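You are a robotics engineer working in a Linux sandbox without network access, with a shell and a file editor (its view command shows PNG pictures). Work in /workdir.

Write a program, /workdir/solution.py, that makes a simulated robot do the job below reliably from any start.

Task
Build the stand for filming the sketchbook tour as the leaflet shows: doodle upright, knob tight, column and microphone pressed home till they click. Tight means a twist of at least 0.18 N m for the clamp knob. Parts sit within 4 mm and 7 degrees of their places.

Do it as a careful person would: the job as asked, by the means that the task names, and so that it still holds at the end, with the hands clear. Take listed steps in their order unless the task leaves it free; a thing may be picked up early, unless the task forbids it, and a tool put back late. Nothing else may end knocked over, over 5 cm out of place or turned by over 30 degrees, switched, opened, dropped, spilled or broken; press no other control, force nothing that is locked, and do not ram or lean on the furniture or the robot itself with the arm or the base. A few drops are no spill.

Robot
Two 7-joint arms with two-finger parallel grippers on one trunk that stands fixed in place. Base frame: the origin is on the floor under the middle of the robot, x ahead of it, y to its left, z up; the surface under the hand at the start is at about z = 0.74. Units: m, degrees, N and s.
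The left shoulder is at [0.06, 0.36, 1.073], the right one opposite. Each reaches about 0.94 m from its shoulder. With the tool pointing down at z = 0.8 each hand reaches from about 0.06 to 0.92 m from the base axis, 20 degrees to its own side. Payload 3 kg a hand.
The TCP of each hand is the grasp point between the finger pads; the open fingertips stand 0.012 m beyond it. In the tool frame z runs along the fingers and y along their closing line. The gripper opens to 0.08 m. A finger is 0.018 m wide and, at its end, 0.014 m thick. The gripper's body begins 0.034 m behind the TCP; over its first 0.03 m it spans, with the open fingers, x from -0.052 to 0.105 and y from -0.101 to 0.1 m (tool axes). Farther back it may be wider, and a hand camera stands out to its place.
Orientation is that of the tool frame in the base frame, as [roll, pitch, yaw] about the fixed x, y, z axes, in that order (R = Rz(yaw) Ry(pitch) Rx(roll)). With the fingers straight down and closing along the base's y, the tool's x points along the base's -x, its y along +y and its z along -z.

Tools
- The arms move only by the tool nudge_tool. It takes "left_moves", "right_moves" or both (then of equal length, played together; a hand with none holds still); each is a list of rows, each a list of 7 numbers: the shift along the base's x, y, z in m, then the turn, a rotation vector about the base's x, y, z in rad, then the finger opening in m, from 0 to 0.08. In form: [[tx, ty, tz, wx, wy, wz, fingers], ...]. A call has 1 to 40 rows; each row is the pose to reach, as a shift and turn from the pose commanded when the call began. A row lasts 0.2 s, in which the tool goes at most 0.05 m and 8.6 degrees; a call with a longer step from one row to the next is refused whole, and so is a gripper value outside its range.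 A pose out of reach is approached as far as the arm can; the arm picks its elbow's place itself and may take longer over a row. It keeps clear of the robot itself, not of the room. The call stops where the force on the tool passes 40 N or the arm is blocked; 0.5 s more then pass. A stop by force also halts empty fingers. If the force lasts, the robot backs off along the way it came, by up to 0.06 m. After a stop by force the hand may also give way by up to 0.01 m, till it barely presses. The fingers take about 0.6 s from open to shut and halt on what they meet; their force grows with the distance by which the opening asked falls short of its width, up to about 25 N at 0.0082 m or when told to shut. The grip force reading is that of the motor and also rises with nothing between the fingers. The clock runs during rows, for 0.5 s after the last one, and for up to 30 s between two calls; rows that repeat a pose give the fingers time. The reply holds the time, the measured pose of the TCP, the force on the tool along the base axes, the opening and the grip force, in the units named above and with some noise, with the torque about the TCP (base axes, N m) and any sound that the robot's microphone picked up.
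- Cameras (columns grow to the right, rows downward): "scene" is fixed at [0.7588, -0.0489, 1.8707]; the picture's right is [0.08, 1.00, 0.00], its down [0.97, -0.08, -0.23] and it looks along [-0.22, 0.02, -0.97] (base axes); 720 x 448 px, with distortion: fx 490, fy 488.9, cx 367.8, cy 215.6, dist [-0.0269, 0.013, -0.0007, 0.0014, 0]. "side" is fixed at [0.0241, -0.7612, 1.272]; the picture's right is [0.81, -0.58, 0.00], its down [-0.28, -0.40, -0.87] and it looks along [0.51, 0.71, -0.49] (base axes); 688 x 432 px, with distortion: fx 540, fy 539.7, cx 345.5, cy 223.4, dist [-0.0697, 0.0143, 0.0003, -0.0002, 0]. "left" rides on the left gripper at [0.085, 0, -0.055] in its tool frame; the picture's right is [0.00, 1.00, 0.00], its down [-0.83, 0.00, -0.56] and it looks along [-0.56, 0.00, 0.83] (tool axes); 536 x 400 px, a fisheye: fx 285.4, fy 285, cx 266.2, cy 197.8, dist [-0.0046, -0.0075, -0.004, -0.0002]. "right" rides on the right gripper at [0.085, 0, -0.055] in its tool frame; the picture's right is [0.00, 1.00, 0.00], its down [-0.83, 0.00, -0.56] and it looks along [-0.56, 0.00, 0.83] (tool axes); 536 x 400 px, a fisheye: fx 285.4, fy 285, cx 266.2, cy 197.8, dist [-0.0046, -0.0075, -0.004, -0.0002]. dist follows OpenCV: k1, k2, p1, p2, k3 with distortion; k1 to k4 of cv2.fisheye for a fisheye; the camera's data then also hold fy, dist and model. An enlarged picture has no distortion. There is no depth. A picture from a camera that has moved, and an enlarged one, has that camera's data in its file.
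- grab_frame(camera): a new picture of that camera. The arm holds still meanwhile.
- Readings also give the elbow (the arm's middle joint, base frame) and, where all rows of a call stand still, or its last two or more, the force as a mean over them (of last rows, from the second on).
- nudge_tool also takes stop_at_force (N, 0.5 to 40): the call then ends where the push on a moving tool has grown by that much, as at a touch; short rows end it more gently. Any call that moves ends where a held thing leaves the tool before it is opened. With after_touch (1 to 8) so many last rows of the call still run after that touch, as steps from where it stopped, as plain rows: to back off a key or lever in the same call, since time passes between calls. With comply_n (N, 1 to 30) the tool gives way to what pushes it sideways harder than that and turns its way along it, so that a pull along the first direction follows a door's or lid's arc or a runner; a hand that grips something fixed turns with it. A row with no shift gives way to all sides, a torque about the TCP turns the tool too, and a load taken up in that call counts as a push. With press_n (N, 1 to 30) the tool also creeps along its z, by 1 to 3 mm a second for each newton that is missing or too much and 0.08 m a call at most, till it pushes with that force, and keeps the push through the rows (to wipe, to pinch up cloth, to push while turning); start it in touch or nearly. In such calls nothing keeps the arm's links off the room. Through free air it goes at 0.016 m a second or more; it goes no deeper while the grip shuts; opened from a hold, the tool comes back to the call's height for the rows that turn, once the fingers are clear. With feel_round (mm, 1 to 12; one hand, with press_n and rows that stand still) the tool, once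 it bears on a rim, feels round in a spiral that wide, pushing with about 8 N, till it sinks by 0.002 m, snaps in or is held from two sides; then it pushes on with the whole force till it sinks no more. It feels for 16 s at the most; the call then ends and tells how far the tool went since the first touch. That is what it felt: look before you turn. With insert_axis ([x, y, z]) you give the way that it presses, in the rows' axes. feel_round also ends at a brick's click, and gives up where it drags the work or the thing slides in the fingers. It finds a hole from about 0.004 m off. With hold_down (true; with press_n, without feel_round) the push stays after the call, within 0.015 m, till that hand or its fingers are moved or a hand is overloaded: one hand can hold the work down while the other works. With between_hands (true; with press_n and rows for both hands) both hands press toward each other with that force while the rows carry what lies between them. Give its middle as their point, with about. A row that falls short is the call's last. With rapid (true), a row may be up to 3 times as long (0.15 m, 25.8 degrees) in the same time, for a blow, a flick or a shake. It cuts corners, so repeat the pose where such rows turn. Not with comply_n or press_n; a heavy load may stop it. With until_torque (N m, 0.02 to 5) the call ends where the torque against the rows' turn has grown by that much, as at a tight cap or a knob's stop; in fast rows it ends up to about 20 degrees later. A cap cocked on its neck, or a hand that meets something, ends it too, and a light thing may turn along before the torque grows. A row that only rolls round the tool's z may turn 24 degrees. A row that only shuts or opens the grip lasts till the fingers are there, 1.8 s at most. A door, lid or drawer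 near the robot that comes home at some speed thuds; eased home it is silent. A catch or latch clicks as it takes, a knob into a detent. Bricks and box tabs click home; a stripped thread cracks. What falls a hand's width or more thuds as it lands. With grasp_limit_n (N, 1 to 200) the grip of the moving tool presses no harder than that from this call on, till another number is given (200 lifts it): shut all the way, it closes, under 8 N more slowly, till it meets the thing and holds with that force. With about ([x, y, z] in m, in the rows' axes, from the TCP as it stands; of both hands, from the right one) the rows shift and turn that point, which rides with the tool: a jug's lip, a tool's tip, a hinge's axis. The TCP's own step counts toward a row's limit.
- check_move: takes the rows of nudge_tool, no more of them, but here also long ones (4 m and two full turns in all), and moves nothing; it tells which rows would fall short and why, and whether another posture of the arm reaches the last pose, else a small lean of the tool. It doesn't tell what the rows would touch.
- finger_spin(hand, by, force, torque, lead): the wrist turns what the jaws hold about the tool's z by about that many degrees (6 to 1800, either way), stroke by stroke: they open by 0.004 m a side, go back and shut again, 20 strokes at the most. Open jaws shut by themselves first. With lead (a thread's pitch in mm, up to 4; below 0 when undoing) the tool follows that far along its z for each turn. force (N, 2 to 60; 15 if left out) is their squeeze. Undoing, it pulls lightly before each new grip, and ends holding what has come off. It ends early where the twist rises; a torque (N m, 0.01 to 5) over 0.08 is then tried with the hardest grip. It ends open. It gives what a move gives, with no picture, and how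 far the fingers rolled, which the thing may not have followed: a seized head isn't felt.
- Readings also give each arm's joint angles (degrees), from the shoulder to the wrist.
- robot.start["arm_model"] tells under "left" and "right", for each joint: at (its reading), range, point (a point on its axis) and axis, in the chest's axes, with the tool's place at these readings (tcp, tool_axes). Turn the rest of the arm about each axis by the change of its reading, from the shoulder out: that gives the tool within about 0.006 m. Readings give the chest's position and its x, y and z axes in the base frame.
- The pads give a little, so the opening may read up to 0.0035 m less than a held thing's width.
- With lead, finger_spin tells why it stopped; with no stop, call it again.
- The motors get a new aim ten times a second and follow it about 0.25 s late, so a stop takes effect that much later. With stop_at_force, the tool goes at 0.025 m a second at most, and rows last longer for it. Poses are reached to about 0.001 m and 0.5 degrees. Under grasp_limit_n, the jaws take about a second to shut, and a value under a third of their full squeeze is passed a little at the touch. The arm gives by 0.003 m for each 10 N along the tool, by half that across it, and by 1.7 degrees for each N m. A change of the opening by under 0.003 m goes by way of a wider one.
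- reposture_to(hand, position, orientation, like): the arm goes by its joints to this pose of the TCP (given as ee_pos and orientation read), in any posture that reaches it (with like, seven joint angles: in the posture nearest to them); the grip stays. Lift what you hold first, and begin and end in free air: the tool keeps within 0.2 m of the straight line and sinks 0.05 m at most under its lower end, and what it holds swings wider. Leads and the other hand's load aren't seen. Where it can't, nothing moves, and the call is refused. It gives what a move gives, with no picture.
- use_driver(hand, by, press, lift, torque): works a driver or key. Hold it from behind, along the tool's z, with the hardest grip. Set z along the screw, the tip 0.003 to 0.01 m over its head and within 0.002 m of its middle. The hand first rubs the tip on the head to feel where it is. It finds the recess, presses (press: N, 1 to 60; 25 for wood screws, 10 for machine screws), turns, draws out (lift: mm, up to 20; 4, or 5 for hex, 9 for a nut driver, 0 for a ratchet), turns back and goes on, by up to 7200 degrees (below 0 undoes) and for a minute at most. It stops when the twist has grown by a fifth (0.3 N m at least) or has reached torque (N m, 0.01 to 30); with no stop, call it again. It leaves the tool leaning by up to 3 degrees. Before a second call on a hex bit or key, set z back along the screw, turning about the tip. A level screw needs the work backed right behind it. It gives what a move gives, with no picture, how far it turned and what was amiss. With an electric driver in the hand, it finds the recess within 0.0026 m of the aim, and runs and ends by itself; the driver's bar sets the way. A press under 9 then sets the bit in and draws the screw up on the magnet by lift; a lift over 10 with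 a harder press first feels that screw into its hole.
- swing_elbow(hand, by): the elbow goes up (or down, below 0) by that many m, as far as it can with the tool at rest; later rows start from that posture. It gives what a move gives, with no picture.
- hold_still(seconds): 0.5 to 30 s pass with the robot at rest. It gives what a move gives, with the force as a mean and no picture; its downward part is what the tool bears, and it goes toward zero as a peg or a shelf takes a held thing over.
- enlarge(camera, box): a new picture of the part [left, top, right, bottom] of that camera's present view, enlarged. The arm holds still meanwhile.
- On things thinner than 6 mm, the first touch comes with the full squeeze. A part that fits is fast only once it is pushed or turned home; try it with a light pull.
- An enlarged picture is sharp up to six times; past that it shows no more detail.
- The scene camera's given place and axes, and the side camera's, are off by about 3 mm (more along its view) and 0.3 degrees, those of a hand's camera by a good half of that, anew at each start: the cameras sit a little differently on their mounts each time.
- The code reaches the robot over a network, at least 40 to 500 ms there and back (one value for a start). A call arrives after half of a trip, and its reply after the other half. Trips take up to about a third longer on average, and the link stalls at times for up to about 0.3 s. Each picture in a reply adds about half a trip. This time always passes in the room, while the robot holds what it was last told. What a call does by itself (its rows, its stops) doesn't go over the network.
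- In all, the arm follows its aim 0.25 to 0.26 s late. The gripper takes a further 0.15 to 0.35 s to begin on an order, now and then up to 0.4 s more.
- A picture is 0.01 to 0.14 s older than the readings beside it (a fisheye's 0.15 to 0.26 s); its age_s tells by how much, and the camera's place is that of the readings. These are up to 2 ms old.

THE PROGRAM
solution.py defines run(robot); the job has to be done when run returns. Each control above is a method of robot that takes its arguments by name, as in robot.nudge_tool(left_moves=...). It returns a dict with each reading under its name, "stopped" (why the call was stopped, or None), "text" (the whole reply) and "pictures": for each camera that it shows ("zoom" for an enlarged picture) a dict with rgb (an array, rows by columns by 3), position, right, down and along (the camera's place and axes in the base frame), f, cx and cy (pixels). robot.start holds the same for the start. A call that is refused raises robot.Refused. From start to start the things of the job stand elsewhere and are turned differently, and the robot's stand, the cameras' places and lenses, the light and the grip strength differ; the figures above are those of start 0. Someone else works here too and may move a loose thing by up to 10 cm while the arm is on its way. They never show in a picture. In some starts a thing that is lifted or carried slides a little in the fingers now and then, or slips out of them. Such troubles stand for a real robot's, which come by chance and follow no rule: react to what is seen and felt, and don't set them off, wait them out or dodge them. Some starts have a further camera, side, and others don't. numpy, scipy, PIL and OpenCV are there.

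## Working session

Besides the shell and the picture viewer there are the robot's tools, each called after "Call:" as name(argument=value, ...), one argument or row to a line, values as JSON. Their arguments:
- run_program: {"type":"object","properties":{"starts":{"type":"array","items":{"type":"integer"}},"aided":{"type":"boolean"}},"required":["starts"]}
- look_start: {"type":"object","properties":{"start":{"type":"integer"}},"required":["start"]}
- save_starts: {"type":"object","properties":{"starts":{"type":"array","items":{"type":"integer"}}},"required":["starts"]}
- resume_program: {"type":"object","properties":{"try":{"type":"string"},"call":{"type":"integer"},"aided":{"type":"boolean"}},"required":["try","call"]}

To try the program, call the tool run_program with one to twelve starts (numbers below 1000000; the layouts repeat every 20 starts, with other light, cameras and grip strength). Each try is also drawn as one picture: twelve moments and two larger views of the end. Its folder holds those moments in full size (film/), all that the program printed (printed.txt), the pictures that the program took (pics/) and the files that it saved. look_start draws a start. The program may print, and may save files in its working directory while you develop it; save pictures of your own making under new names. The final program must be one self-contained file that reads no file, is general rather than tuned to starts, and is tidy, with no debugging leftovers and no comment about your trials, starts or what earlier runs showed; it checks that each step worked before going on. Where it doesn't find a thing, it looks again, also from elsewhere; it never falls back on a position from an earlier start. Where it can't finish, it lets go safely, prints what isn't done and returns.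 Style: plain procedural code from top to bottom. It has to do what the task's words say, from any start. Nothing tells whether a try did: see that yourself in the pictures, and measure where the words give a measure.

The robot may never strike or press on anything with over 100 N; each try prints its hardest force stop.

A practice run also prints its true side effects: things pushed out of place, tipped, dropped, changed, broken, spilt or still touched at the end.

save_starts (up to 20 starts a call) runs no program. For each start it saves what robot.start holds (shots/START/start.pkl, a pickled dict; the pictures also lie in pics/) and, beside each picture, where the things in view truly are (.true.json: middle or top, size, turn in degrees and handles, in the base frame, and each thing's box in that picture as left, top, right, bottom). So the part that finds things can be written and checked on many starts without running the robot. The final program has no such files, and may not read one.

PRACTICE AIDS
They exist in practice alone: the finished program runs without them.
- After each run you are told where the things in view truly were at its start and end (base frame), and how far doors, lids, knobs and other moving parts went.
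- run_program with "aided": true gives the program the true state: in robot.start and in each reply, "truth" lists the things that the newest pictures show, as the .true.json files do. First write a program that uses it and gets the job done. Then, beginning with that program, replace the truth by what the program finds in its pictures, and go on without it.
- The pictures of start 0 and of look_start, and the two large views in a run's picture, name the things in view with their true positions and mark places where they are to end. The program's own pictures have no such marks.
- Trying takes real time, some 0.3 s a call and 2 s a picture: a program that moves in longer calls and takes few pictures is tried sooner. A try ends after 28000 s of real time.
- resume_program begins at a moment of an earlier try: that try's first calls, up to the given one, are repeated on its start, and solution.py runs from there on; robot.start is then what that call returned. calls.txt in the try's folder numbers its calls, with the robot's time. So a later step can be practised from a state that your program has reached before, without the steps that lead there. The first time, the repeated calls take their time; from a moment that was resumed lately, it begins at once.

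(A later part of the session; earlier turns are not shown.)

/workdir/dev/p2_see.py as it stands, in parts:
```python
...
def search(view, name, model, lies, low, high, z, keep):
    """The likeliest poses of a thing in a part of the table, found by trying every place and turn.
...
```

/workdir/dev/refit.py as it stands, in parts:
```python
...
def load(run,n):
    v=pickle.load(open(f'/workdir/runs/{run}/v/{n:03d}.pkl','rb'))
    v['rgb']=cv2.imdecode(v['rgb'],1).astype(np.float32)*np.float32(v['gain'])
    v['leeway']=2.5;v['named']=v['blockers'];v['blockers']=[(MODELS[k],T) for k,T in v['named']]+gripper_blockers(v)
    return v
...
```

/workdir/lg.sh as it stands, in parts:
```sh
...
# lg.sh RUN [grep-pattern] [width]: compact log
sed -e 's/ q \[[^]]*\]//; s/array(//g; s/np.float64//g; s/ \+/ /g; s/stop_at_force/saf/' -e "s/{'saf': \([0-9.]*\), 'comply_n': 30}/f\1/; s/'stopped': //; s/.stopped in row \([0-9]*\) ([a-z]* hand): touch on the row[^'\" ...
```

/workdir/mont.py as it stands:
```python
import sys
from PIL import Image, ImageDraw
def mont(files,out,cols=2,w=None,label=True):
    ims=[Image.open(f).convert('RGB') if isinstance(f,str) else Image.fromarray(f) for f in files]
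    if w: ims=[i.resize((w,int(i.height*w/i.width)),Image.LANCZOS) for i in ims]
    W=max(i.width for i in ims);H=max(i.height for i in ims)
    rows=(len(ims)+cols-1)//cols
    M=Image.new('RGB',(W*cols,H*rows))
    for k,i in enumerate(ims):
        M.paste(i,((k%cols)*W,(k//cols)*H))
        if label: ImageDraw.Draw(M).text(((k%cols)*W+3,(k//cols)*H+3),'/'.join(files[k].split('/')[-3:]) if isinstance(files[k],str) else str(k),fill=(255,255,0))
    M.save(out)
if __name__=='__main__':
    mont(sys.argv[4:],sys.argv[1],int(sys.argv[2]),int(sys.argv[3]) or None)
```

```bash
cd /workdir; cat dev/p2_see.py
```

```text
# ---------------------------------------------------------------- seeing a known shape

def make_view(picture, camera, gain=(1.0, 1.0, 1.0)):
    """An enlarged picture with its camera's pose, in colours freed of the camera's cast."""
    T = np.eye(4)
    axes = np.array([picture['right'], picture['down'], picture['along']]).T
    T[:3, :3] = Rotation.from_matrix(axes).as_matrix()
    T[:3, 3] = picture['position']
    rgb = picture['rgb'].astype(np.float32) * np.float32(gain)
    return dict(T=T, f=picture['f'], centre=np.array([picture['cx'], picture['cy']]), rgb=rgb,
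                leeway=1.0 if camera == 'scene' else 2.5, blockers=[], slopes={})


def project(view, points):
    local = (np.asarray(points) - view['T'][:3, 3]) @ view['T'][:3, :3]
    return view['centre'] + view['f'] * local[..., :2] / np.maximum(local[..., 2:], 1e-3)


def sample(image, pixels):
    grid = np.ascontiguousarray(pixels.reshape(len(pixels), -1, 2), np.float32)
    out = cv2.remap(image, grid, None, cv2.INTER_LINEAR, borderMode=cv2.BORDER_REPLICATE)
    return out.reshape(pixels.shape[:-1] + image.shape[2:])


def in_picture(view, pixels, margin=3):
    height, width = view['rgb'].shape[:2]
    return ((pixels > margin) & (pixels < np.array([width, height]) - 1 - margin)).all(-1)


def cropped(view, name, T):
    """The part of a view that lies round a thing."""
    pixels = project(view, carry(T, MODELS[name]['faces'][:, 0])[:, None] + 0.03 * AROUND).reshape(-1, 2)
    left, top = np.clip(pixels.min(0), 0, np.array(view['rgb'].shape[1::-1]) - 9).astype(int)
    right, bottom = np.maximum(pixels.max(0), (left + 9, top + 9)).astype(int)
    return dict(view, rgb=view['rgb'][top:bottom, left:right], centre=view['centre'] - (left, top), slopes={})


def hidden(model, eye, points):
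    """Which points lie behind a face of the model, seen from the eye; all in the model's frame."""
    faces = model['faces'] - eye
    reach = np.einsum('ij,ij->i', faces[:, 0], model['normals'])
    faces, normals, reach = faces[reach < 0], model['normals'][reach < 0], reach[reach < 0]
    rays = points - eye
    covered = rays @ normals.T < reach - 0.05 * MM
    for k in range(4):
        covered &= rays @ np.cross(faces[:, k], faces[:, (k + 1) % 4]).T <= 1e-14
    return covered.any(1)


def unblocked(view, model, T, points):
    """Which points (in the model's frame) the view shows."""
    eye = view['T'][:3, 3]
    world = carry(T, points)
    seen = in_picture(view, project(view, world)) & ~hidden(model, carry(inverse(T), eye), points)
    sight = unit(carry(T, model['middle']) - eye)
    cone = model['radius'] / np.linalg.norm(carry(T, model['middle']) - eye)
    for other, place in view['blockers']:
        way = carry(place, other['middle']) - eye
        in_line = np.linalg.norm(np.cross(way, sight)) < other['radius'] + 1.3 * cone * np.linalg.norm(way)
        if other is not model and in_line and seen.any():
            back = inverse(place)
            seen[seen] = ~hidden(other, carry(back, eye), carry(back, world[seen]))
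    return seen


def visible_edges(view, model, T):
    """Indices of the edge points that the view shows, and whether each lies on an outline."""
    eye = carry(inverse(T), view['T'][:3, 3])
    facing = np.einsum('ijk,ik->ij', model['normals'][model['sides']], unit(eye - model['points']))
    outline = (facing.max(1) > 0) & (facing.min(1) <= 0)
    index = np.flatnonzero(outline | (model['crease'] & (facing.min(1) > 0.08)))
    index = index[unblocked(view, model, T, model['points'][index])]
    return index, outline[index]


def edge_pixels(view, model, T, index):
    """Pixel, unit normal and share of the picture (pixels of length) of edge points."""
    pixels = project(view, carry(T, model['points'][index]))
    run = project(view, carry(T, model['points'][index] + model['tangents'][index])) - pixels
    return pixels, unit(run[:, ::-1] * [1, -1]), np.linalg.norm(run, axis=1)


def polarity(view, model, T, index, pixels, normals):
    """+1 where an outline has to grow brighter along its normal, -1 where darker, 0 where either may be."""
    faces = model['sides'][index]
    outward = model['normals'][faces].sum(1)
    outward = project(view, carry(T, model['points'][index] + MM * outward)) - pixels
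    shade = np.select([model['colours'][faces[:, 0]] == colour for colour in SHADES], list(SHADES.values()))
    return -shade * np.sign(np.einsum('ij,ij->i', outward, normals))


def slopes(view, blur):
    """Gradients of the picture, on a scale on which dark and bright things show edges alike."""
    if blur not in view['slopes']:
        level = cv2.GaussianBlur(np.log(view['rgb'] + 30), (0, 0), blur)
        view['slopes'][blur] = [cv2.Sobel(level, -1, *way, scale=blur * 2.5 / 8) for way in ((1, 0), (0, 1))]
    return view['slopes'][blur]


def nearest_edges(view, pixels, normals, reach, signs):
    """Offset (pixels) and strength of the best edge of the picture along each normal."""
    blur = 1.1 if reach < 8 else 1.8
    steps = np.arange(-np.ceil(reach) - 1, np.ceil(reach) + 2)
    line = pixels[:, None] + steps[:, None] * normals[:, None]
    gx, gy = (sample(image, line) for image in slopes(view, blur))
    nx, ny = normals[:, None, :1], normals[:, None, 1:]
    across = gx * nx + gy * ny
    profile = np.linalg.norm(across, axis=2) * (across.sum(2) * signs[:, None] >= 0)
    askew = np.linalg.norm(gx * ny - gy * nx, axis=2)
    before, here, after = profile[:, :-2], profile[:, 1:-1], profile[:, 2:]
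    strength = np.maximum(here - 1.5 * askew[:, 1:-1], 0) * (here >= before) * (here > after)
    best = np.argmax(np.sqrt(strength) * np.exp(-(steps[1:-1] / reach) ** 2), axis=1)
    before, here, after, strength = (a[np.arange(len(best)), best] for a in (before, here, after, strength))
    fine = 0.5 * (after - before) / np.maximum(2 * here - before - after, 1e-6)
    return steps[best + 1] + np.clip(fine, -0.5, 0.5), strength


def edge_equations(view, model, T, reach, about):
    """Linear equations (rows, offsets in m, weights) for the small move of T that puts its edges on the picture's."""
    index, outline = visible_edges(view, model, T)
    if len(index) < 4:
        return np.zeros((0, 6)), np.zeros(0), np.zeros(0), index
    world = carry(T, model['points'][index])
    axes, eye = view['T'][:3, :3], view['T'][:3, 3]
    pixels, normals, share = edge_pixels(view, model, T, index)
    scale = view['f'] / ((world - eye) @ axes[:, 2])
    signs = outline * polarity(view, model, T, index, pixels, normals)
    offset, strength = nearest_edges(view, pixels, normals, max(2.5, reach * np.median(scale)), signs)
    lean = np.einsum('ij,ij->i', normals, pixels - view['centre']) / view['f']
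    push = np.column_stack([normals, -lean]) @ axes.T
    weight = strength ** 2 / (strength ** 2 + 0.12 ** 2) * np.minimum(share / scale / (1.5 * MM), 2)
    return np.column_stack([push, np.cross(world - about, push)]), offset / scale, weight, index


def stitch(tiles):
    """One picture from enlarged pictures of a fixed camera."""
    f = min(tile['f'] for tile in tiles)
    spans = np.array([[(np.array(corner) - [tile['cx'], tile['cy']]) * f / tile['f']
                       for corner in ([0, 0], tile['rgb'].shape[1::-1])] for tile in tiles])
    centre = -spans[:, 0].min(0)
    size = tuple(int(n) for n in spans[:, 1].max(0) + centre)
    rgb = np.zeros((size[1], size[0], 3), np.uint8)
    for tile, span in zip(tiles, spans):
        warp = np.column_stack([np.eye(2) * f / tile['f'], span[0] + centre])
        covered = cv2.warpAffine(np.full(tile['rgb'].shape[:2], 255, np.uint8), warp, size) == 255
        rgb[covered] = cv2.warpAffine(tile['rgb'], warp, size)[covered]
    return dict(tiles[0], rgb=rgb, f=f, cx=centre[0], cy=centre[1])


def floor_plan(view, low, high, z, cell):
    """The picture as it falls on a level plane (rows along x, columns along y), and where it has data."""
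    xs, ys = (np.float32(np.arange(low[k], high[k], cell)) for k in (0, 1))
    grid = np.stack(np.broadcast_arrays(xs[:, None], ys, np.float32(z)), -1)
    pixels = np.array([np.float32(project(view, row)) for row in grid])
    spread = np.median(np.linalg.norm(np.diff(pixels[::8, ::8], axis=0), axis=2)) / 8
    rgb = cv2.GaussianBlur(view['rgb'], (0, 0), 0.4 * spread) if spread > 1.5 else view['rgb']
    return sample(rgb, pixels), in_picture(view, pixels), grid


def tones(rgb):
    level = np.log(rgb + 15)
    return np.stack([level[..., 0] - level[..., 1], level[..., 2] - level[..., 1], level.mean(-1)], -1)


def likeness(tone, colour, leeway=1.0):
    """How well tones fit a named colour, from 0 to 1."""
    low, high = np.array(COLOURS[colour], np.float32).T
    softness = np.float32([0.03, 0.03, 0.15]) + np.float32([0.1, 0.1, 0]) * np.minimum(abs(low), abs(high))
    beyond = np.maximum(np.maximum(low - tone, tone - high), 0) / (leeway * softness)
    return np.exp(-0.5 * (beyond ** 2).sum(-1))


def table_gain(view, table_z):
    """Factors for red, green and blue that give the bare table top its usual colour."""
    rgb, shown, _ = floor_plan(view, (0.42, -0.75), (1.0, 0.35), table_z, 6 * MM)
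    tone = tones(rgb[shown])
    centre = np.array([0, -0.08, np.median(tone[:, 2])])
    for width in (0.12, 0.08, 0.05, 0.04, 0.04):
        weight = np.exp(-0.5 * (((tone - centre) / [width, 1.3 * width, 0.35]) ** 2).sum(1)) + 1e-12
        centre = weight @ tone / weight.sum()
    return TABLE_COLOUR / (weight @ rgb[shown] / weight.sum())


def visible_skin(view, model, T):
    """Points on the faces that the view shows (base frame), their colours and their shares of the picture."""
    eye = carry(inverse(T), view['T'][:3, 3])
    facing = np.einsum('ij,ij->i', model['normals'][model['skin_face']], unit(eye - model['skin']))
    index = np.flatnonzero(facing > 0.15)
    index = index[::1 + len(index) // 600]
    index = index[unblocked(view, model, T, model['skin'][index])]
    return carry(T, model['skin'][index]), model['colours'][model['skin_face'][index]], facing[index]


def agreement(views, model, T, slack=0.6 * MM):
    """How well the views bear out this pose, from 0 to 1: by its colours, and by its edges in all directions."""
    edge_sum = edge_total = colour_sum = colour_total = 0.0
    for view in views:
        index, outline = visible_edges(view, model, T)
        points, colours, shares = visible_skin(view, model, T)
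        if len(index) < 8 or len(points) < 4:
            continue
        pixels, normals, share = edge_pixels(view, model, T, index)
        scale = view['f'] / ((carry(T, model['middle']) - view['T'][:3, 3]) @ view['T'][:3, 2])
        tolerance = max(1.2, slack * scale)
        signs = outline * polarity(view, model, T, index, pixels, normals)
        offset, strength = nearest_edges(view, pixels, normals, 2 * tolerance, signs)
        weight = share / scale * np.where(outline, 1, 0.5)
        support = strength ** 2 / (strength ** 2 + 0.07 ** 2) * np.exp(-0.5 * (offset / tolerance) ** 2)
        found, wanted = (np.linalg.det((normals.T * w) @ normals) for w in (weight * support, weight))
        edge_sum += weight.sum() * np.sqrt(max(found, 0) / (wanted + 1e-3 * weight.sum() ** 2))
        edge_total += weight.sum()
        tone = tones(sample(view['rgb'], project(view, points)))
        for colour in set(colours):
            mine = colours == colour
            weight = shares[mine] / np.sqrt(shares[mine].sum())
            colour_sum += weight @ likeness(tone[mine], colour, view['leeway'])
            colour_total += weight.sum()
    return edge_sum / edge_total * colour_sum / colour_total if edge_total else 0.0


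def fit(views, model, start, spread, reaches=(5, 4, 3, 2, 1.5, 1, 0.7, 0.5), axes=np.eye(3)):
    """The pose near start whose edges fit the views.

    spread is how far it may be from start (three mm, three degrees) along and about the axes."""
    about = carry(start, model['middle'])
    frame = np.kron(np.eye(2), axes)
    stiffness = frame @ np.diag((MM / (np.array(spread) * ([MM] * 3 + [np.pi / 180] * 3))) ** 2) @ frame.T
    T = start
    for reach in reaches:
        middle = carry(T, model['middle'])
        matrix = stiffness.copy()
        target = stiffness @ np.concatenate([about - middle, turn_between(T, start)])
        for view in views:
            rows, offsets, weight, _ = edge_equations(view, model, T, reach * MM, middle)
            weight = weight / (1 + (offsets / (0.4 * reach * MM)) ** 2)
            matrix += rows.T @ (rows * weight[:, None])
            target += rows.T @ (weight * offsets)
        T = nudged(T, np.linalg.solve(matrix, target), middle)
    return T


def fit_with_camera(views, model, start, spread, reaches=(12, 12, 9, 9, 6, 6, 4, 4, 4, 3, 3, 2, 2, 1.5, 1, 1, 0.7)):
    """The pose of a thing together with the error in the mount of the camera that took the views."""
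    spread = np.concatenate([spread, (0.6, 0.6, 1.0, 0.06, 0.06, 0.04)]) * np.tile([MM] * 3 + [np.pi / 180] * 3, 2)
    stiffness = np.diag((MM / spread) ** 2)
    T, mount = start, np.eye(4)
    for reach in reaches:
        about = T[:3, 3]
        matrix = stiffness.copy()
        target = stiffness @ np.concatenate([start[:3, 3] - about, turn_between(T, start),
                                             -mount[:3, 3], turn_between(mount, np.eye(4))])
        for view in views:
            camera = view['T'] @ mount
            rows, offsets, weight, index = edge_equations(dict(view, T=camera), model, T, reach * MM, about)
            weight = weight / (1 + (offsets / (0.4 * reach * MM)) ** 2)
            arms = carry(T, model['points'][index[:len(rows)]]) - camera[:3, 3]
            rows = np.column_stack([rows, -rows[:, :3] @ camera[:3, :3], np.cross(rows[:, :3], arms) @ camera[:3, :3]])
            matrix += rows.T @ (rows * weight[:, None])
            target += rows.T @ (weight * offsets)
        step = np.linalg.solve(matrix, target)
        T, mount = nudged(T, step[:6], about), mount @ pose(step[6:9], np.degrees(step[9:]))
    return T, mount


def resting(name, turn, place=(0, 0, 0)):
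    """Pose of a thing that is turned so and lies on a level surface with its middle over a place."""
    T = pose(turn=turn)
    model = MODELS[name]
    middle = carry(T, model['middle'])
    return shifted(T, np.array(place) - [middle[0], middle[1], carry(T, model['faces'])[..., 2].min()])


def search(view, name, model, lies, low, high, z, keep):
    """The likeliest poses of a thing in a part of the table, found by trying every place and turn.

    lies are the ways in which it may lie, as (turn, yaws)."""
    cell = max(2 * MM, model['radius'] / 40)
    eye = view['T'][:3, 3]
    height = max(carry(resting(name, turn), model['middle'])[2] for turn, _ in lies)
    level = z + min(height, 20 * MM)
    rim = int((1.2 * model['radius'] + 30 * MM) / cell)
    rgb, shown, grid = floor_plan(view, np.array(low) - rim * cell, np.array(high) + rim * cell, level, cell / 2)
    gx, gy = slopes(dict(rgb=rgb, slopes={}), 1.0)[::-1]
    layers = {}
    for k in range(8):
        c, s = np.float32([np.cos(k * np.pi / 8), np.sin(k * np.pi / 8)])
        strength = np.maximum(np.linalg.norm(c * gx + s * gy, axis=2) - np.linalg.norm(s * gx - c * gy, axis=2), 0)
        response = cv2.dilate(np.float32(shown * strength ** 2 / (strength ** 2 + 0.1 ** 2)), np.ones((3, 3)))
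        layers[k] = np.ascontiguousarray(cv2.GaussianBlur(response, (0, 0), 1.2)[::2, ::2])
    tone = tones(rgb[::2, ::2])
    for colour in set(model['colours']):
        layers[colour] = np.float32(likeness(tone, colour, view['leeway']) * shown[::2, ::2])
    grid = grid[::2, ::2]
    main = max(set(model['colours']), key=lambda colour: (model['colours'][model['skin_face']] == colour).sum())
    whole = dict(view, f=1.0, centre=np.array([50.0, 50.0]), rgb=np.empty((100, 100, 0)), blockers=[])
    side = max(8, int((eye[2] - z) * min(0.25 / cell, 1.2 / height)))
    found = []
    for top in range(rim, grid.shape[0] - rim, side):
        for left in range(rim, grid.shape[1] - rim, side):
            rows, columns = min(side, grid.shape[0] - rim - top), min(side, grid.shape[1] - rim - left)
            if layers[main][top - rim // 2:top + rows + rim // 2, left - rim // 2:left + columns + rim // 2].sum() < 8:
                continue
            anchor = grid[top + rows // 2, left + columns // 2]

            def average(points, keys, weights):
                flat = eye + (points - eye) * ((level - eye[2]) / (points[:, 2:] - eye[2]))
                steps = np.clip(np.rint((flat - anchor)[:, :2] / cell), -rim, rim).astype(int) + [top, left]
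                total = np.zeros((rows, columns), np.float32)
                for (i, j), key, weight in zip(steps, keys, np.float32(weights / weights.sum())):
                    total += weight * layers[key][i:i + rows, j:j + columns]
                return total

            for turn, yaws in lies:
                lying = resting(name, turn)
                for yaw in yaws:
                    T = pose((anchor[0], anchor[1], z), (0, 0, yaw)) @ lying
                    index, outline = visible_edges(whole, model, T)
                    points, colours, shares = visible_skin(whole, model, T)
                    if len(index) < 8 or len(points) < 4:
                        continue
                    run = model['tangents'][index] @ T[:3, :3].T
                    edge = carry(T, model['points'][index])
                    run -= (edge - eye) * run[:, 2:] / (edge[:, 2:] - eye[2])
                    angles = np.arctan2(run[:, 0], -run[:, 1])
                    bins = np.rint(angles / (np.pi / 8)).astype(int) % 8
                    lengths = np.linalg.norm(run, axis=1) * np.where(outline, 1, 0.5)
                    lengthwise = np.cos(2 * angles - np.angle(lengths @ np.exp(2j * angles))) > 0
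                    shares = shares / np.sqrt([shares[colours == colour].sum() for colour in colours])
                    score = average(points, colours, shares)
                    for some in (lengthwise, ~lengthwise):
                        score *= np.sqrt(average(edge[some], bins[some], lengths[some]))
                    for _ in range(2):
                        i, j = np.unravel_index(np.argmax(score), score.shape)
                        found.append((score[i, j], shifted(T, grid[top + i, left + j] - anchor)))
                        score[max(0, i - 8):i + 9, max(0, j - 8):j + 9] = 0
    chosen = []
    for score, T in sorted(found, key=lambda entry: -entry[0]):
        if len(chosen) < keep and score > 0.02 and not any(alike(name, T, other, 10 * MM, 25) for other in chosen):
            chosen.append(T)
    return chosen


def twins(name, T):
    """The poses in which a thing looks as it does in T."""
    turns = [pose(turn=(0, 0, yaw)) for yaw in range(0, 360, PERIOD[name] or 15)]
    if name in ('battery', 'long spacer', 'short spacer'):
        over = pose(2 * MODELS[name]['middle'] * UP, (180, 0, 0))
        turns += [over @ turn for turn in turns]
    return [T @ turn for turn in turns]


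def nearest_twin(name, T, like):
    return min(twins(name, T), key=lambda twin: -np.trace(twin[:3, :3].T @ like[:3, :3]))


def misfit(name, T, like):
    """Distance (m) and angle (degrees) between two poses of a thing, leaving out turns that change nothing."""
    T, middle = nearest_twin(name, T, like), MODELS[name]['middle']
    angle = degrees_between(T, like) if PERIOD[name] > 40 else np.degrees(np.arccos(min(1, T[:3, 2] @ like[:3, 2])))
    return np.linalg.norm(carry(T, middle) - carry(like, middle)), angle


def alike(name, T, like, shift, angle):
    apart, turned_by = misfit(name, T, like)
    return apart < shift and turned_by < angle


def ways_to_lie(name, fallen=False):
    """How a thing lies when it is laid out, or else may lie after a fall, as (turn, yaws)."""
    step = np.clip(0.25 / MODELS[name]['radius'], 3, 10)
    if name not in TUMBLES:
        return [((0, 0, 0), np.arange(-24, 25, step))]
    upright = [] if name == 'column' else [((0, 0, 0), np.arange(0, PERIOD[name] or 1, step))]
    return upright + [(turn, np.arange(0, 360, step)) for turn in TUMBLES[name] if fallen or not upright]


def sightings(view, name, lies, low, high, z, keep):
    """Fitted (score, pose) of a thing in one view, the best first."""
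    model = MODELS[name]
    found = []
    for T in [T for sketch in SKETCHES[name] for T in search(view, name, sketch, lies, low, high, z, keep)]:
        wide = max(1, model['radius'] / 0.1)
        spread = (20, 20, 1.5, 1, 1, 20) if name in TUMBLES else (20, 20, 0.02, 0.005, 0.005, 20)
        close = [cropped(view, name, T)]
        T = fit(close, model, T, spread, np.array([4, 3, 3, 2, 2]) * wide)
        found.append((agreement(close, model, T, wide * MM), T))
    return sorted(found, key=lambda entry: -entry[0])
```

```bash
cd /workdir; ls runs/022_start59/v/*scene.jpg; ls runs/022_start59/pics | head -5; python3 mont.py /tmp/m.jpg 2 800 runs/022_start59/v/016_scene.jpg $(ls runs/022_start59/v/*scene.jpg | tail -1) runs/022_start66/v/01?_scene.jpg runs/022_start59/film/00_0s.png; sed 's/array(//g; s/np.float64//g' runs/022_start59/log.txt | cut -c1-200 | sed -n '61,200p' | grep -v '^  #' | head -70
```

```text
runs/022_start59/v/016_scene.jpg
runs/022_start59/v/208_scene.jpg
runs/022_start59/v/217_scene.jpg
runs/022_start59/v/226_scene.jpg
runs/022_start59/v/235_scene.jpg
000_left.json
000_left.png
000_right.json
000_right.png
000_scene.json
fit look_round camera v [87, 90] x2 score 0.14 moved [-1.03 -3.3   5.76] [-2.54  9.34  5.87] err [  62.1 -231.4    3. ] 0.2s
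fit look_round camera v [87, 93] x2 score 0.13 moved [ 2.95  4.01 -8.31] [ 5.29 -0.83 -0.68] err [  66.1 -224.1  -11.1] 0.2s
sight camera 98 [('0.78', [0.497, 0.062, 0.764], 1.0), ('0.53', [0.49, 0.056, 0.763], 0.9)] 107.7s
fit look_round camera v [98, 101] x16 score 0.78 moved [0.09 0.29 0.85] [ 0.3   0.45 -0.04] err [-0.2  0.7  0.9] 1.2s
sight rest 106 [('0.19', [0.527, 0.024, 0.765], -1.0), ('0.11', [0.636, -0.094, 0.764], -1.0)] 6.8s
sight rest 109 [('0.24', [0.268, -0.144, 0.748], -1.0), ('0.19', [0.338, -0.003, 0.754], -1.0)] 5.7s
fit look_round rest v [109, 112] x2 score 0.12 moved [-0.13 -0.17 -0.72] [ 0.58  2.71 -0.24] err [-239.7  229.4   -9.2] 0.2s
fit look_round rest v [109, 115] x2 score 0.16 moved [-7.41 -0.09  0.27] [ -0.94 -10.06   0.49] err [-246.9  229.5   -8.2] 0.2s
sight rest 118 [('0.69', [0.507, -0.371, 0.748], -1.0), ('0.43', [0.505, -0.373, 0.749], 1.0)] 9.2s
fit look_round rest v [118, 121] x16 score 0.66 moved [ 1.06 -3.94  7.16] [-150.69  -95.13   -0.4 ] err [-0.2 -1.1 -0.9] 1.5s
sight arm 124 [('0.10', [0.662, -0.013, 0.767], 1.0), ('0.10', [0.656, -0.017, 0.761], -1.0)] 17.7s
sight arm 127 [('0.14', [0.291, -0.051, 0.752], 1.0), ('0.10', [0.294, -0.094, 0.746], -1.0)] 10.8s
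sight arm 130 [('0.08', [0.59, -0.192, 0.746], -1.0), ('0.08', [0.664, -0.207, 0.748], -1.0)] 19.5s
sight arm 135 [('0.11', [0.654, 0.035, 0.752], 1.0), ('0.11', [0.645, 0.083, 0.749], -1.0)] 14.2s
sight arm 140 [('0.10', [0.302, -0.271, 0.746], -1.0), ('0.08', [0.291, -0.25, 0.749], 1.0)] 14.8s
sight arm 143 [('0.13', [0.797, 0.013, 0.747], -1.0), ('0.11', [0.787, 0.007, 0.746], -1.0)] 19.7s
sight arm 148 [('0.11', [0.268, 0.078, 0.749], -1.0), ('0.08', [0.271, 0.155, 0.754], -1.0)] 17.7s
sight arm 153 [('0.14', [0.793, -0.215, 0.747], -1.0), ('0.13', [0.823, -0.211, 0.749], -1.0)] 17.3s
sight arm 158 [('0.13', [0.736, 0.103, 0.75], 1.0), ('0.13', [0.736, 0.116, 0.748], 1.0)] 22.8s
sight arm 163 [('0.46', [0.651, -0.429, 0.756], 1.0), ('0.45', [0.649, -0.429, 0.747], -1.0)] 17.3s
fit look_round arm v [163, 166] x8 score 0.52 moved [ 6.02  0.26 -1.45] [-0.35  3.71  0.  ] err [ 0.8  0.2 -0.6] 0.9s
  check: right hand would fall short: row 8, 9, 10 (row 8: joint 4 at its end (1 is at the shoulder); short by 0.005 m and 8.0 degrees; another posture of the arm reaches the last pose)
  check: right hand would fall short: row 8, 9, 10, 11 (row 8: joint 4 at its end (1 is at the shoulder); short by 0.005 m and 9.0 degrees; another posture of the arm reaches the last pose)
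  check: right hand would fall short: row 10, 11, 12, 13, 14, 15, 16 (row 10: joint 2, 4 at its end (1 is at the shoulder); short by 0.003 m and 6.0 degrees; another posture of the arm reaches the las
  check: right hand would fall short: row 16, 17, 18 (row 16: joint 4 at its end (1 is at the shoulder); short by 0.014 m and 0.0 degrees; another posture of the arm reaches the last pose)
  check: right hand would fall short: row 12, 13, 14, 15, 16, 17, 18, 19 (row 12: joint 2, 4 at its end (1 is at the shoulder); short by 0.003 m and 6.0 degrees; another posture of the arm reaches the
  check: right hand would fall short: row 8, 9, 10 (row 8: joint 4 at its end (1 is at the shoulder); short by 0.004 m and 2.0 degrees; another posture of the arm reaches the last pose)
  check: right hand would fall short: row 9, 10, 11, 12 (row 9: joint 2, 4 at its end (1 is at the shoulder); short by 0.013 m and 5.0 degrees; another posture of the arm reaches the last pose)
  check: right hand would fall short: row 12, 13 (row 12: joint 4 at its end (1 is at the shoulder); short by 0.013 m and 0.0 degrees; another posture of the arm reaches the last pose)
  check: right hand would fall short: row 9, 10, 11 (row 9: joint 2, 4 at its end (1 is at the shoulder); short by 0.013 m and 0.0 degrees; another posture of the arm reaches the last pose)
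  check: right hand would fall short: row 12, 13 (row 12: joint 4 at its end (1 is at the shoulder); short by 0.025 m and 0.0 degrees; another posture of the arm reaches the last pose)
  check: right hand would fall short: row 13, 14, 15, 16 (row 13: the arm would meet the robot's body; short by 0.034 m and 0.0 degrees; another posture of the arm reaches the last pose)
  check: right hand would fall short: row 11, 12, 13 (row 11: joint 2, 4 at its end (1 is at the shoulder); short by 0.027 m and 0.0 degrees; another posture of the arm reaches the last pose)
  check: right hand would fall short: row 15, 16, 17, 18, 19 (row 15: joint 2, 4 at its end (1 is at the shoulder); short by 0.009 m and 2.0 degrees; another posture of the arm reaches the last pose)
  check: right hand would fall short: row 11, 12, 13, 14 (row 11: the arm would meet the robot's body; short by 0.032 m and 0.0 degrees; another posture of the arm reaches the last pose)
  check: right hand would fall short: row 14, 15, 16, 17 (row 14: the arm would meet the robot's body; short by 0.028 m and 0.0 degrees; another posture of the arm reaches the last pose)
  check: right hand would fall short: row 11, 12, 13, 14 (row 11: joint 2, 4 at its end (1 is at the shoulder); short by 0.009 m and 0.0 degrees; another posture of the arm reaches the last pose)
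  check: right hand would fall short: row 16, 17, 18, 19 (row 16: the arm would meet the robot's body; short by 0.029 m and 0.0 degrees; another posture of the arm reaches the last pose)
  check: right hand would fall short: row 12, 13, 14, 15 (row 12: joint 2, 4 at its end (1 is at the shoulder); short by 0.01 m and 0.0 degrees; another posture of the arm reaches the last pose)
  check: right hand would fall short: row 12, 13, 14 (row 12: the arm would meet the robot's body; short by 0.032 m and 0.0 degrees; another posture of the arm reaches the last pose)
  check: right hand would fall short: row 12, 13, 14 (row 12: joint 2, 4 at its end (1 is at the shoulder); short by 0.027 m and 0.0 degrees; another posture of the arm reaches the last pose)
  check: right hand would fall short: row 13, 14, 15, 16 (row 13: the arm would meet the robot's body; short by 0.02 m and 0.0 degrees; another posture of the arm reaches the last pose)
  check: right hand would fall short: row 14, 15, 16 (row 14: joint 2, 4 at its end (1 is at the shoulder); short by 0.035 m and 0.0 degrees; another posture of the arm reaches the last pose)
  check: right hand would fall short: row 14, 15, 16 (row 14: the arm would meet the robot's body; short by 0.031 m and 0.0 degrees; another posture of the arm reaches the last pose)
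  check: right hand would fall short: row 16, 17, 18, 19 (row 16: joint 2, 4 at its end (1 is at the shoulder); short by 0.011 m and 0.0 degrees; another posture of the arm reaches the last pose)
SETBACK there is no clear way for the right arm
sight base scene [('0.07', [0.411, 0.125, 0.762], 1.0), ('0.06', [0.51, -0.1, 0.762], 1.0)] 5.7s
SETBACK the base is not to be seen
sight base scene [('0.06', [0.411, 0.125, 0.762], 1.0), ('0.06', [0.51, -0.1, 0.762], 1.0)] 5.1s
SETBACK the base is not to be seen
sight base scene [('0.06', [0.411, 0.125, 0.762], 1.0), ('0.06', [0.509, -0.1, 0.762], 1.0)] 4.8s
SETBACK the base is not to be seen
sight base scene [('0.06', [0.411, 0.125, 0.762], 1.0), ('0.06', [0.51, -0.1, 0.762], 1.0)] 5.8s
SETBACK the base is not to be seen
CAPPED
cpu 729
```

View /tmp/m.jpg

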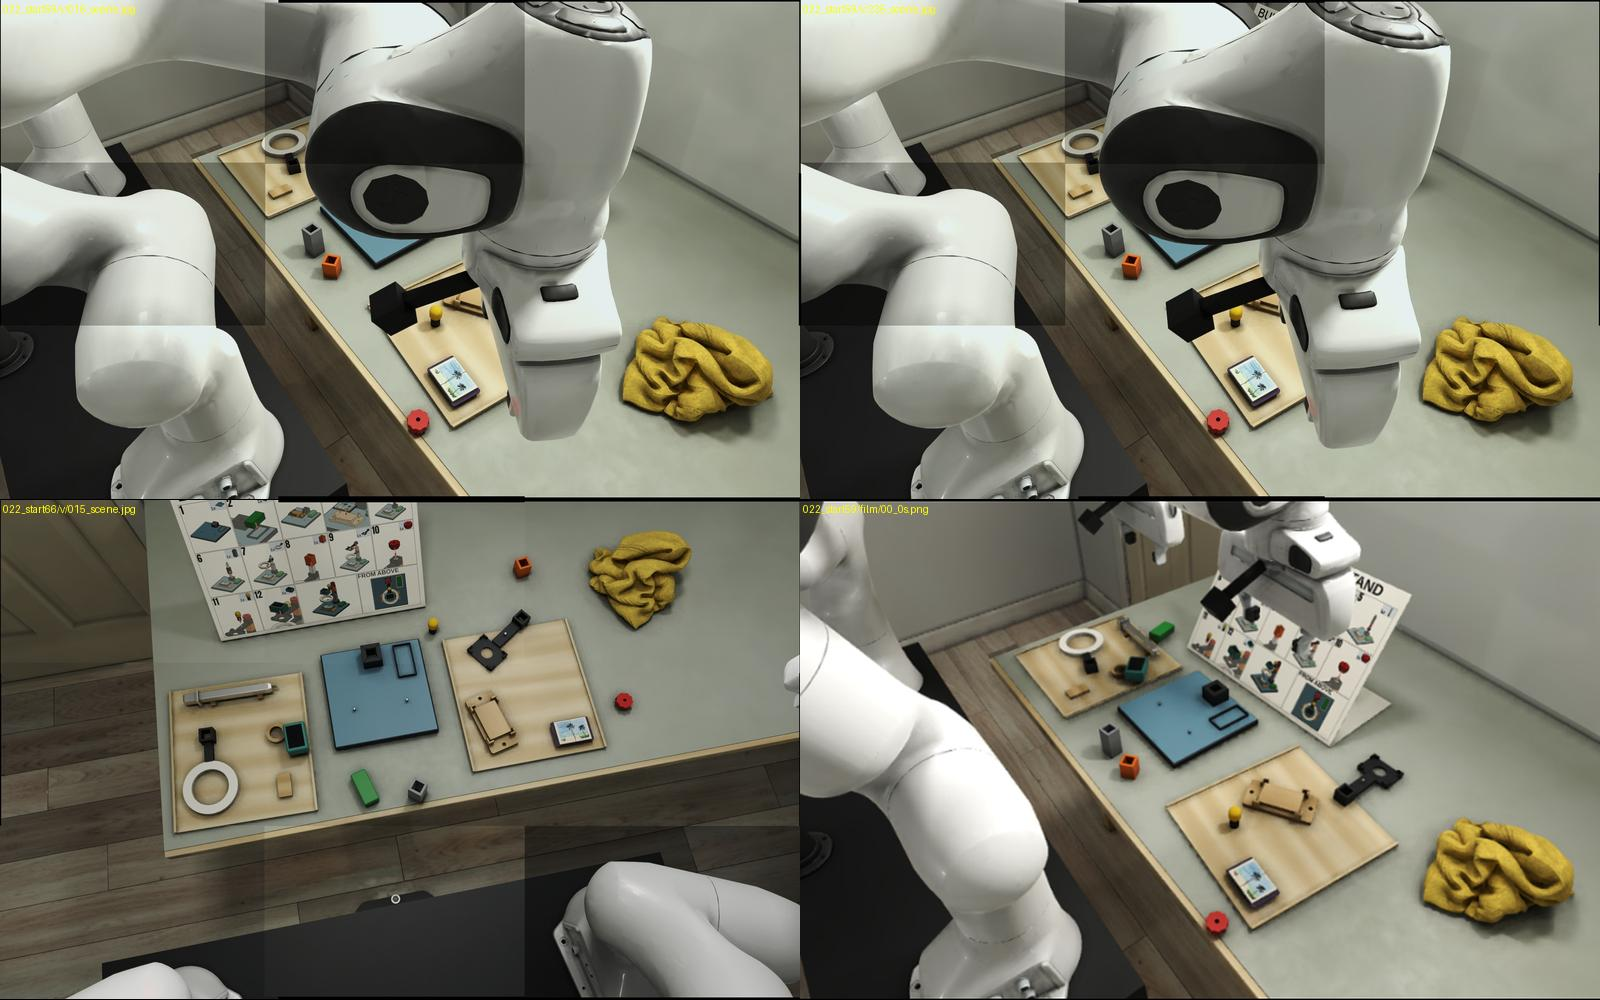

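```bash
cd /workdir; cat > /tmp/cams.py <<'E'
import json,glob,re,numpy as np
seen={}
for f in glob.glob('/workdir/runs/*/pics/000_scene.json')+glob.glob('/workdir/shots/*/pics/000_scene.json'):
    if '020_' in f or re.search(r'runs/0(0\d|1[0-5])_',f): continue
    s=int(re.search(r'(?:start|shots/)(\d+)',f).group(1));seen[s]=json.load(open(f))
import sys
for s,j in sorted(seen.items()):
    p=np.array(j['position']);a=np.array(j['along']);hit=p+a*(0.74-p[2])/a[2]
    if s>=int(sys.argv[1]): print(s,p.round(2).tolist(),hit[:2].round(2).tolist(),round(j['f']),end=' | ')
E
python3 /tmp/cams.py 0
```

```text
0 [0.76, -0.05, 1.87] [0.5, -0.03] 490 | 1 [0.26, 0.01, 1.82] [0.57, -0.18] 470 | 2 [0.9, -0.07, 1.78] [0.54, 0.04] 500 | 3 [0.64, 0.16, 1.86] [0.6, -0.0] 428 | 4 [0.66, -0.01, 1.85] [0.43, -0.07] 472 | 5 [0.48, 0.19, 1.86] [0.52, 0.01] 431 | 6 [0.23, 0.23, 2.15] [0.58, -0.17] 602 | 7 [0.66, -0.23, 1.89] [0.53, -0.21] 483 | 8 [0.36, 0.31, 2.22] [0.38, 0.01] 554 | 9 [0.24, -0.05, 1.75] [0.57, -0.02] 493 | 10 [0.34, 0.07, 1.85] [0.41, -0.08] 435 | 11 [0.68, -0.23, 1.83] [0.48, -0.19] 465 | 12 [0.69, -0.17, 1.83] [0.63, 0.03] 350 | 13 [0.79, 0.01, 1.86] [0.49, -0.0] 488 | 14 [0.26, 0.19, 1.84] [0.51, -0.05] 543 | 15 [0.73, 0.01, 1.8] [0.49, 0.04] 440 | 16 [0.96, -0.15, 1.8] [0.6, -0.07] 438 | 17 [0.46, 0.33, 2.23] [0.45, 0.04] 518 | 18 [0.26, 0.27, 1.81] [0.67, -0.04] 513 | 19 [0.59, 0.3, 2.16] [0.44, -0.12] 602 | 23 [0.95, 0.22, 2.14] [0.56, -0.0] 602 | 24 [0.74, 0.04, 1.82] [0.43, -0.07] 447 | 25 [0.87, -0.21, 2.16] [0.57, -0.06] 602 | 26 [0.77, -0.37, 2.14] [0.54, -0.11] 602 | 27 [0.81, -0.2, 1.86] [0.5, -0.19] 497 | 28 [0.76, -0.17, 1.83] [0.43, -0.06] 521 | 29 [0.44, -0.1, 1.8] [0.6, -0.11] 421 | 30 [0.59, 0.08, 1.83] [0.37, -0.12] 467 | 31 [0.56, -0.22, 1.85] [0.47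, -0.19] 444 | 32 [0.63, -0.0, 1.86] [0.57, -0.03] 478 | 33 [0.59, 0.34, 1.84] [0.57, -0.0] 405 | 34 [0.15, -0.03, 1.85] [0.46, -0.03] 555 | 35 [0.68, -0.15, 1.79] [0.6, 0.08] 393 | 36 [0.59, 0.01, 1.86] [0.71, -0.16] 478 | 37 [0.25, -0.19, 1.86] [0.58, 0.05] 602 | 38 [0.6, 0.41, 2.17] [0.54, 0.04] 540 | 39 [0.58, -0.29, 2.21] [0.47, -0.16] 602 | 40 [0.84, -0.3, 2.18] [0.52, -0.09] 602 | 41 [0.21, -0.04, 1.81] [0.62, -0.16] 602 | 42 [0.98, -0.07, 2.13] [0.52, 0.03] 602 | 43 [0.4, 0.07, 1.85] [0.59, 0.06] 532 | 44 [0.71, -0.15, 1.83] [0.46, -0.1] 579 | 45 [0.67, 0.11, 1.86] [0.58, -0.01] 452 | 46 [0.27, -0.04, 1.84] [0.51, -0.11] 413 | 47 [0.4, -0.45, 1.85] [0.57, -0.32] 404 | 48 [0.53, 0.07, 1.88] [0.36, -0.05] 473 | 49 [0.59, -0.14, 1.8] [0.6, -0.03] 473 | 50 [0.31, 0.06, 1.85] [0.41, -0.05] 449 | 51 [0.73, -0.17, 1.82] [0.48, -0.23] 471 | 52 [0.37, 0.17, 1.84] [0.63, 0.03] 477 | 53 [0.61, 0.15, 2.24] [0.53, -0.0] 486 | 54 [0.11, 0.14, 2.18] [0.52, -0.07] 602 | 55 [0.15, 0.34, 2.09] [0.53, 0.03] 602 | 56 [0.44, -0.36, 1.81] [0.71, -0.1] 494 | 57 [0.26, 0.18, 1.88] [0.47, 0.03] 534 | 58 [0.71, -0.14, 1.83] [0.63, 0.07] 363 | 59 [0.05, -0.79, 1.49] [0.51, -0.18] 506 | 60 [0.68, -0.08, 2.24] [0.53, -0.06] 602 | 63 [0.66, 0.18, 1.85] [0.61, -0.0] 426 | 66 [0.11, -0.02, 1.8] [0.46, -0.09] 531 | 70 [0.01, -0.12, 1.79] [0.52, -0.12] 602 | 
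```

Call:
save_starts(
  starts=[200,201,202,203,204,205,206,207,208,209,210,211,212,213,214,215,216,217,218,219],
)

```text
shots/200: start.pkl, pics/000_scene.true.json, pics/000_right.true.json, pics/000_left.true.json, pics/000_side.true.json
shots/201: start.pkl, pics/000_scene.true.json, pics/000_right.true.json, pics/000_left.true.json, pics/000_side.true.json
shots/202: start.pkl, pics/000_scene.true.json, pics/000_right.true.json, pics/000_left.true.json, pics/000_side.true.json
shots/203: start.pkl, pics/000_scene.true.json, pics/000_right.true.json, pics/000_left.true.json, pics/000_side.true.json
shots/204: start.pkl, pics/000_scene.true.json, pics/000_right.true.json, pics/000_left.true.json, pics/000_side.true.json
shots/205: start.pkl, pics/000_scene.true.json, pics/000_right.true.json, pics/000_left.true.json, pics/000_side.true.json
shots/206: start.pkl, pics/000_scene.true.json, pics/000_right.true.json, pics/000_left.true.json, pics/000_side.true.json
shots/207: start.pkl, pics/000_scene.true.json, pics/000_right.true.json, pics/000_left.true.json, pics/000_side.true.json
shots/208: start.pkl, pics/000_scene.true.json, pics/000_right.true.json, pics/000_left.true.json, pics/000_side.true.json
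shots/209: start.pkl, pics/000_scene.true.json, pics/000_right.true.json, pics/000_left.true.json, pics/000_side.true.json
shots/210: start.pkl, pics/000_scene.true.json, pics/000_right.true.json, pics/000_left.true.json, pics/000_side.true.json
shots/211: start.pkl, pics/000_scene.true.json, pics/000_right.true.json, pics/000_left.true.json, pics/000_side.true.json
shots/212: start.pkl, pics/000_scene.true.json, pics/000_right.true.json, pics/000_left.true.json, pics/000_side.true.json
shots/213: start.pkl, pics/000_scene.true.json, pics/000_right.true.json, pics/000_left.true.json, pics/000_side.true.json
shots/214: start.pkl, pics/000_scene.true.json, pics/000_right.true.json, pics/000_left.true.json, pics/000_side.true.json
shots/215: start.pkl, pics/000_scene.true.json, pics/000_right.true.json, pics/000_left.true.json, pics/000_side.true.json
shots/216: start.pkl, pics/000_scene.true.json, pics/000_right.true.json, pics/000_left.true.json, pics/000_side.true.json
shots/217: start.pkl, pics/000_scene.true.json, pics/000_right.true.json, pics/000_left.true.json, pics/000_side.true.json
shots/218: start.pkl, pics/000_scene.true.json, pics/000_right.true.json, pics/000_left.true.json, pics/000_side.true.json
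shots/219: start.pkl, pics/000_scene.true.json, pics/000_right.true.json, pics/000_left.true.json, pics/000_side.true.json
```

Call:
save_starts(
  starts=[220,221,222,223,224,225,226,227,228,229,230,231,232,233,234,235,236,237,238,239],
)

```text
shots/220: start.pkl, pics/000_scene.true.json, pics/000_right.true.json, pics/000_left.true.json, pics/000_side.true.json
shots/221: start.pkl, pics/000_scene.true.json, pics/000_right.true.json, pics/000_left.true.json, pics/000_side.true.json
shots/222: start.pkl, pics/000_scene.true.json, pics/000_right.true.json, pics/000_left.true.json, pics/000_side.true.json
shots/223: start.pkl, pics/000_scene.true.json, pics/000_right.true.json, pics/000_left.true.json, pics/000_side.true.json
shots/224: start.pkl, pics/000_scene.true.json, pics/000_right.true.json, pics/000_left.true.json, pics/000_side.true.json
shots/225: start.pkl, pics/000_scene.true.json, pics/000_right.true.json, pics/000_left.true.json, pics/000_side.true.json
shots/226: start.pkl, pics/000_scene.true.json, pics/000_right.true.json, pics/000_left.true.json, pics/000_side.true.json
shots/227: start.pkl, pics/000_scene.true.json, pics/000_right.true.json, pics/000_left.true.json, pics/000_side.true.json
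shots/228: start.pkl, pics/000_scene.true.json, pics/000_right.true.json, pics/000_left.true.json, pics/000_side.true.json
shots/229: start.pkl, pics/000_scene.true.json, pics/000_right.true.json, pics/000_left.true.json, pics/000_side.true.json
shots/230: start.pkl, pics/000_scene.true.json, pics/000_right.true.json, pics/000_left.true.json, pics/000_side.true.json
shots/231: start.pkl, pics/000_scene.true.json, pics/000_right.true.json, pics/000_left.true.json, pics/000_side.true.json
shots/232: start.pkl, pics/000_scene.true.json, pics/000_right.true.json, pics/000_left.true.json, pics/000_side.true.json
shots/233: start.pkl, pics/000_scene.true.json, pics/000_right.true.json, pics/000_left.true.json, pics/000_side.true.json
shots/234: start.pkl, pics/000_scene.true.json, pics/000_right.true.json, pics/000_left.true.json, pics/000_side.true.json
shots/235: start.pkl, pics/000_scene.true.json, pics/000_right.true.json, pics/000_left.true.json, pics/000_side.true.json
shots/236: start.pkl, pics/000_scene.true.json, pics/000_right.true.json, pics/000_left.true.json, pics/000_side.true.json
shots/237: start.pkl, pics/000_scene.true.json, pics/000_right.true.json, pics/000_left.true.json, pics/000_side.true.json
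shots/238: start.pkl, pics/000_scene.true.json, pics/000_right.true.json, pics/000_left.true.json, pics/000_side.true.json
shots/239: start.pkl, pics/000_scene.true.json, pics/000_right.true.json, pics/000_left.true.json, pics/000_side.true.json
```

```bash
cd /workdir; python3 /tmp/cams.py 200
```

```text
200 [0.49, 0.08, 1.89] [0.49, 0.01] 429 | 201 [0.62, -0.18, 2.2] [0.5, -0.17] 602 | 202 [0.39, 0.05, 1.84] [0.58, 0.03] 524 | 203 [0.19, 0.1, 1.79] [0.64, 0.04] 573 | 204 [0.71, 0.08, 1.82] [0.41, -0.08] 400 | 205 [0.32, 0.22, 1.83] [0.54, -0.01] 492 | 206 [0.61, -0.2, 1.84] [0.47, -0.05] 331 | 207 [0.4, -0.22, 1.89] [0.55, -0.23] 494 | 208 [0.04, 0.23, 2.18] [0.47, -0.09] 602 | 209 [0.43, -0.12, 1.8] [0.6, -0.1] 398 | 210 [0.54, 0.05, 1.84] [0.37, -0.14] 451 | 211 [0.62, 0.07, 2.18] [0.52, -0.22] 516 | 212 [0.76, 0.19, 2.18] [0.59, 0.02] 602 | 213 [0.94, 0.36, 2.14] [0.52, 0.02] 507 | 214 [0.1, -0.09, 1.83] [0.49, -0.04] 511 | 215 [0.64, 0.3, 1.79] [0.57, 0.09] 465 | 216 [0.41, -0.37, 1.8] [0.7, -0.08] 491 | 217 [0.67, -0.2, 1.86] [0.44, -0.01] 443 | 218 [0.48, 0.21, 2.21] [0.52, 0.0] 517 | 219 [0.74, -0.29, 2.18] [0.45, -0.13] 602 | 220 [0.16, -0.13, 1.81] [0.54, -0.03] 512 | 221 [0.42, -0.04, 1.85] [0.53, -0.26] 427 | 222 [0.86, 0.09, 1.8] [0.51, -0.01] 526 | 223 [0.78, 0.14, 1.84] [0.58, 0.0] 492 | 224 [0.25, 0.21, 1.8] [0.42, -0.06] 495 | 225 [0.82, 0.15, 1.82] [0.5, -0.02] 533 | 226 [0.1, -0.08, 1.8] [0.46, -0.09] 526 | 227 [0.74, -0.24, 1.88] [0.52, -0.2] 487 | 228 [0.06, 0.03, 1.84] [0.48, -0.11] 602 | 229 [0.26, -0.02, 2.13] [0.58, -0.02] 602 | 230 [0.64, 0.1, 1.81] [0.35, -0.13] 452 | 231 [0.67, -0.13, 1.84] [0.52, -0.25] 414 | 232 [0.67, 0.12, 1.85] [0.6, 0.01] 462 | 233 [0.79, 0.2, 1.84] [0.53, 0.02] 381 | 234 [0.58, 0.36, 2.17] [0.49, -0.03] 602 | 235 [0.58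, 0.06, 1.82] [0.51, 0.09] 416 | 236 [0.41, -0.38, 1.8] [0.68, -0.11] 532 | 237 [0.63, -0.3, 1.84] [0.48, -0.04] 414 | 238 [0.35, 0.3, 1.83] [0.58, -0.01] 393 | 239 [0.16, 0.0, 1.84] [0.45, -0.12] 576 | 
```

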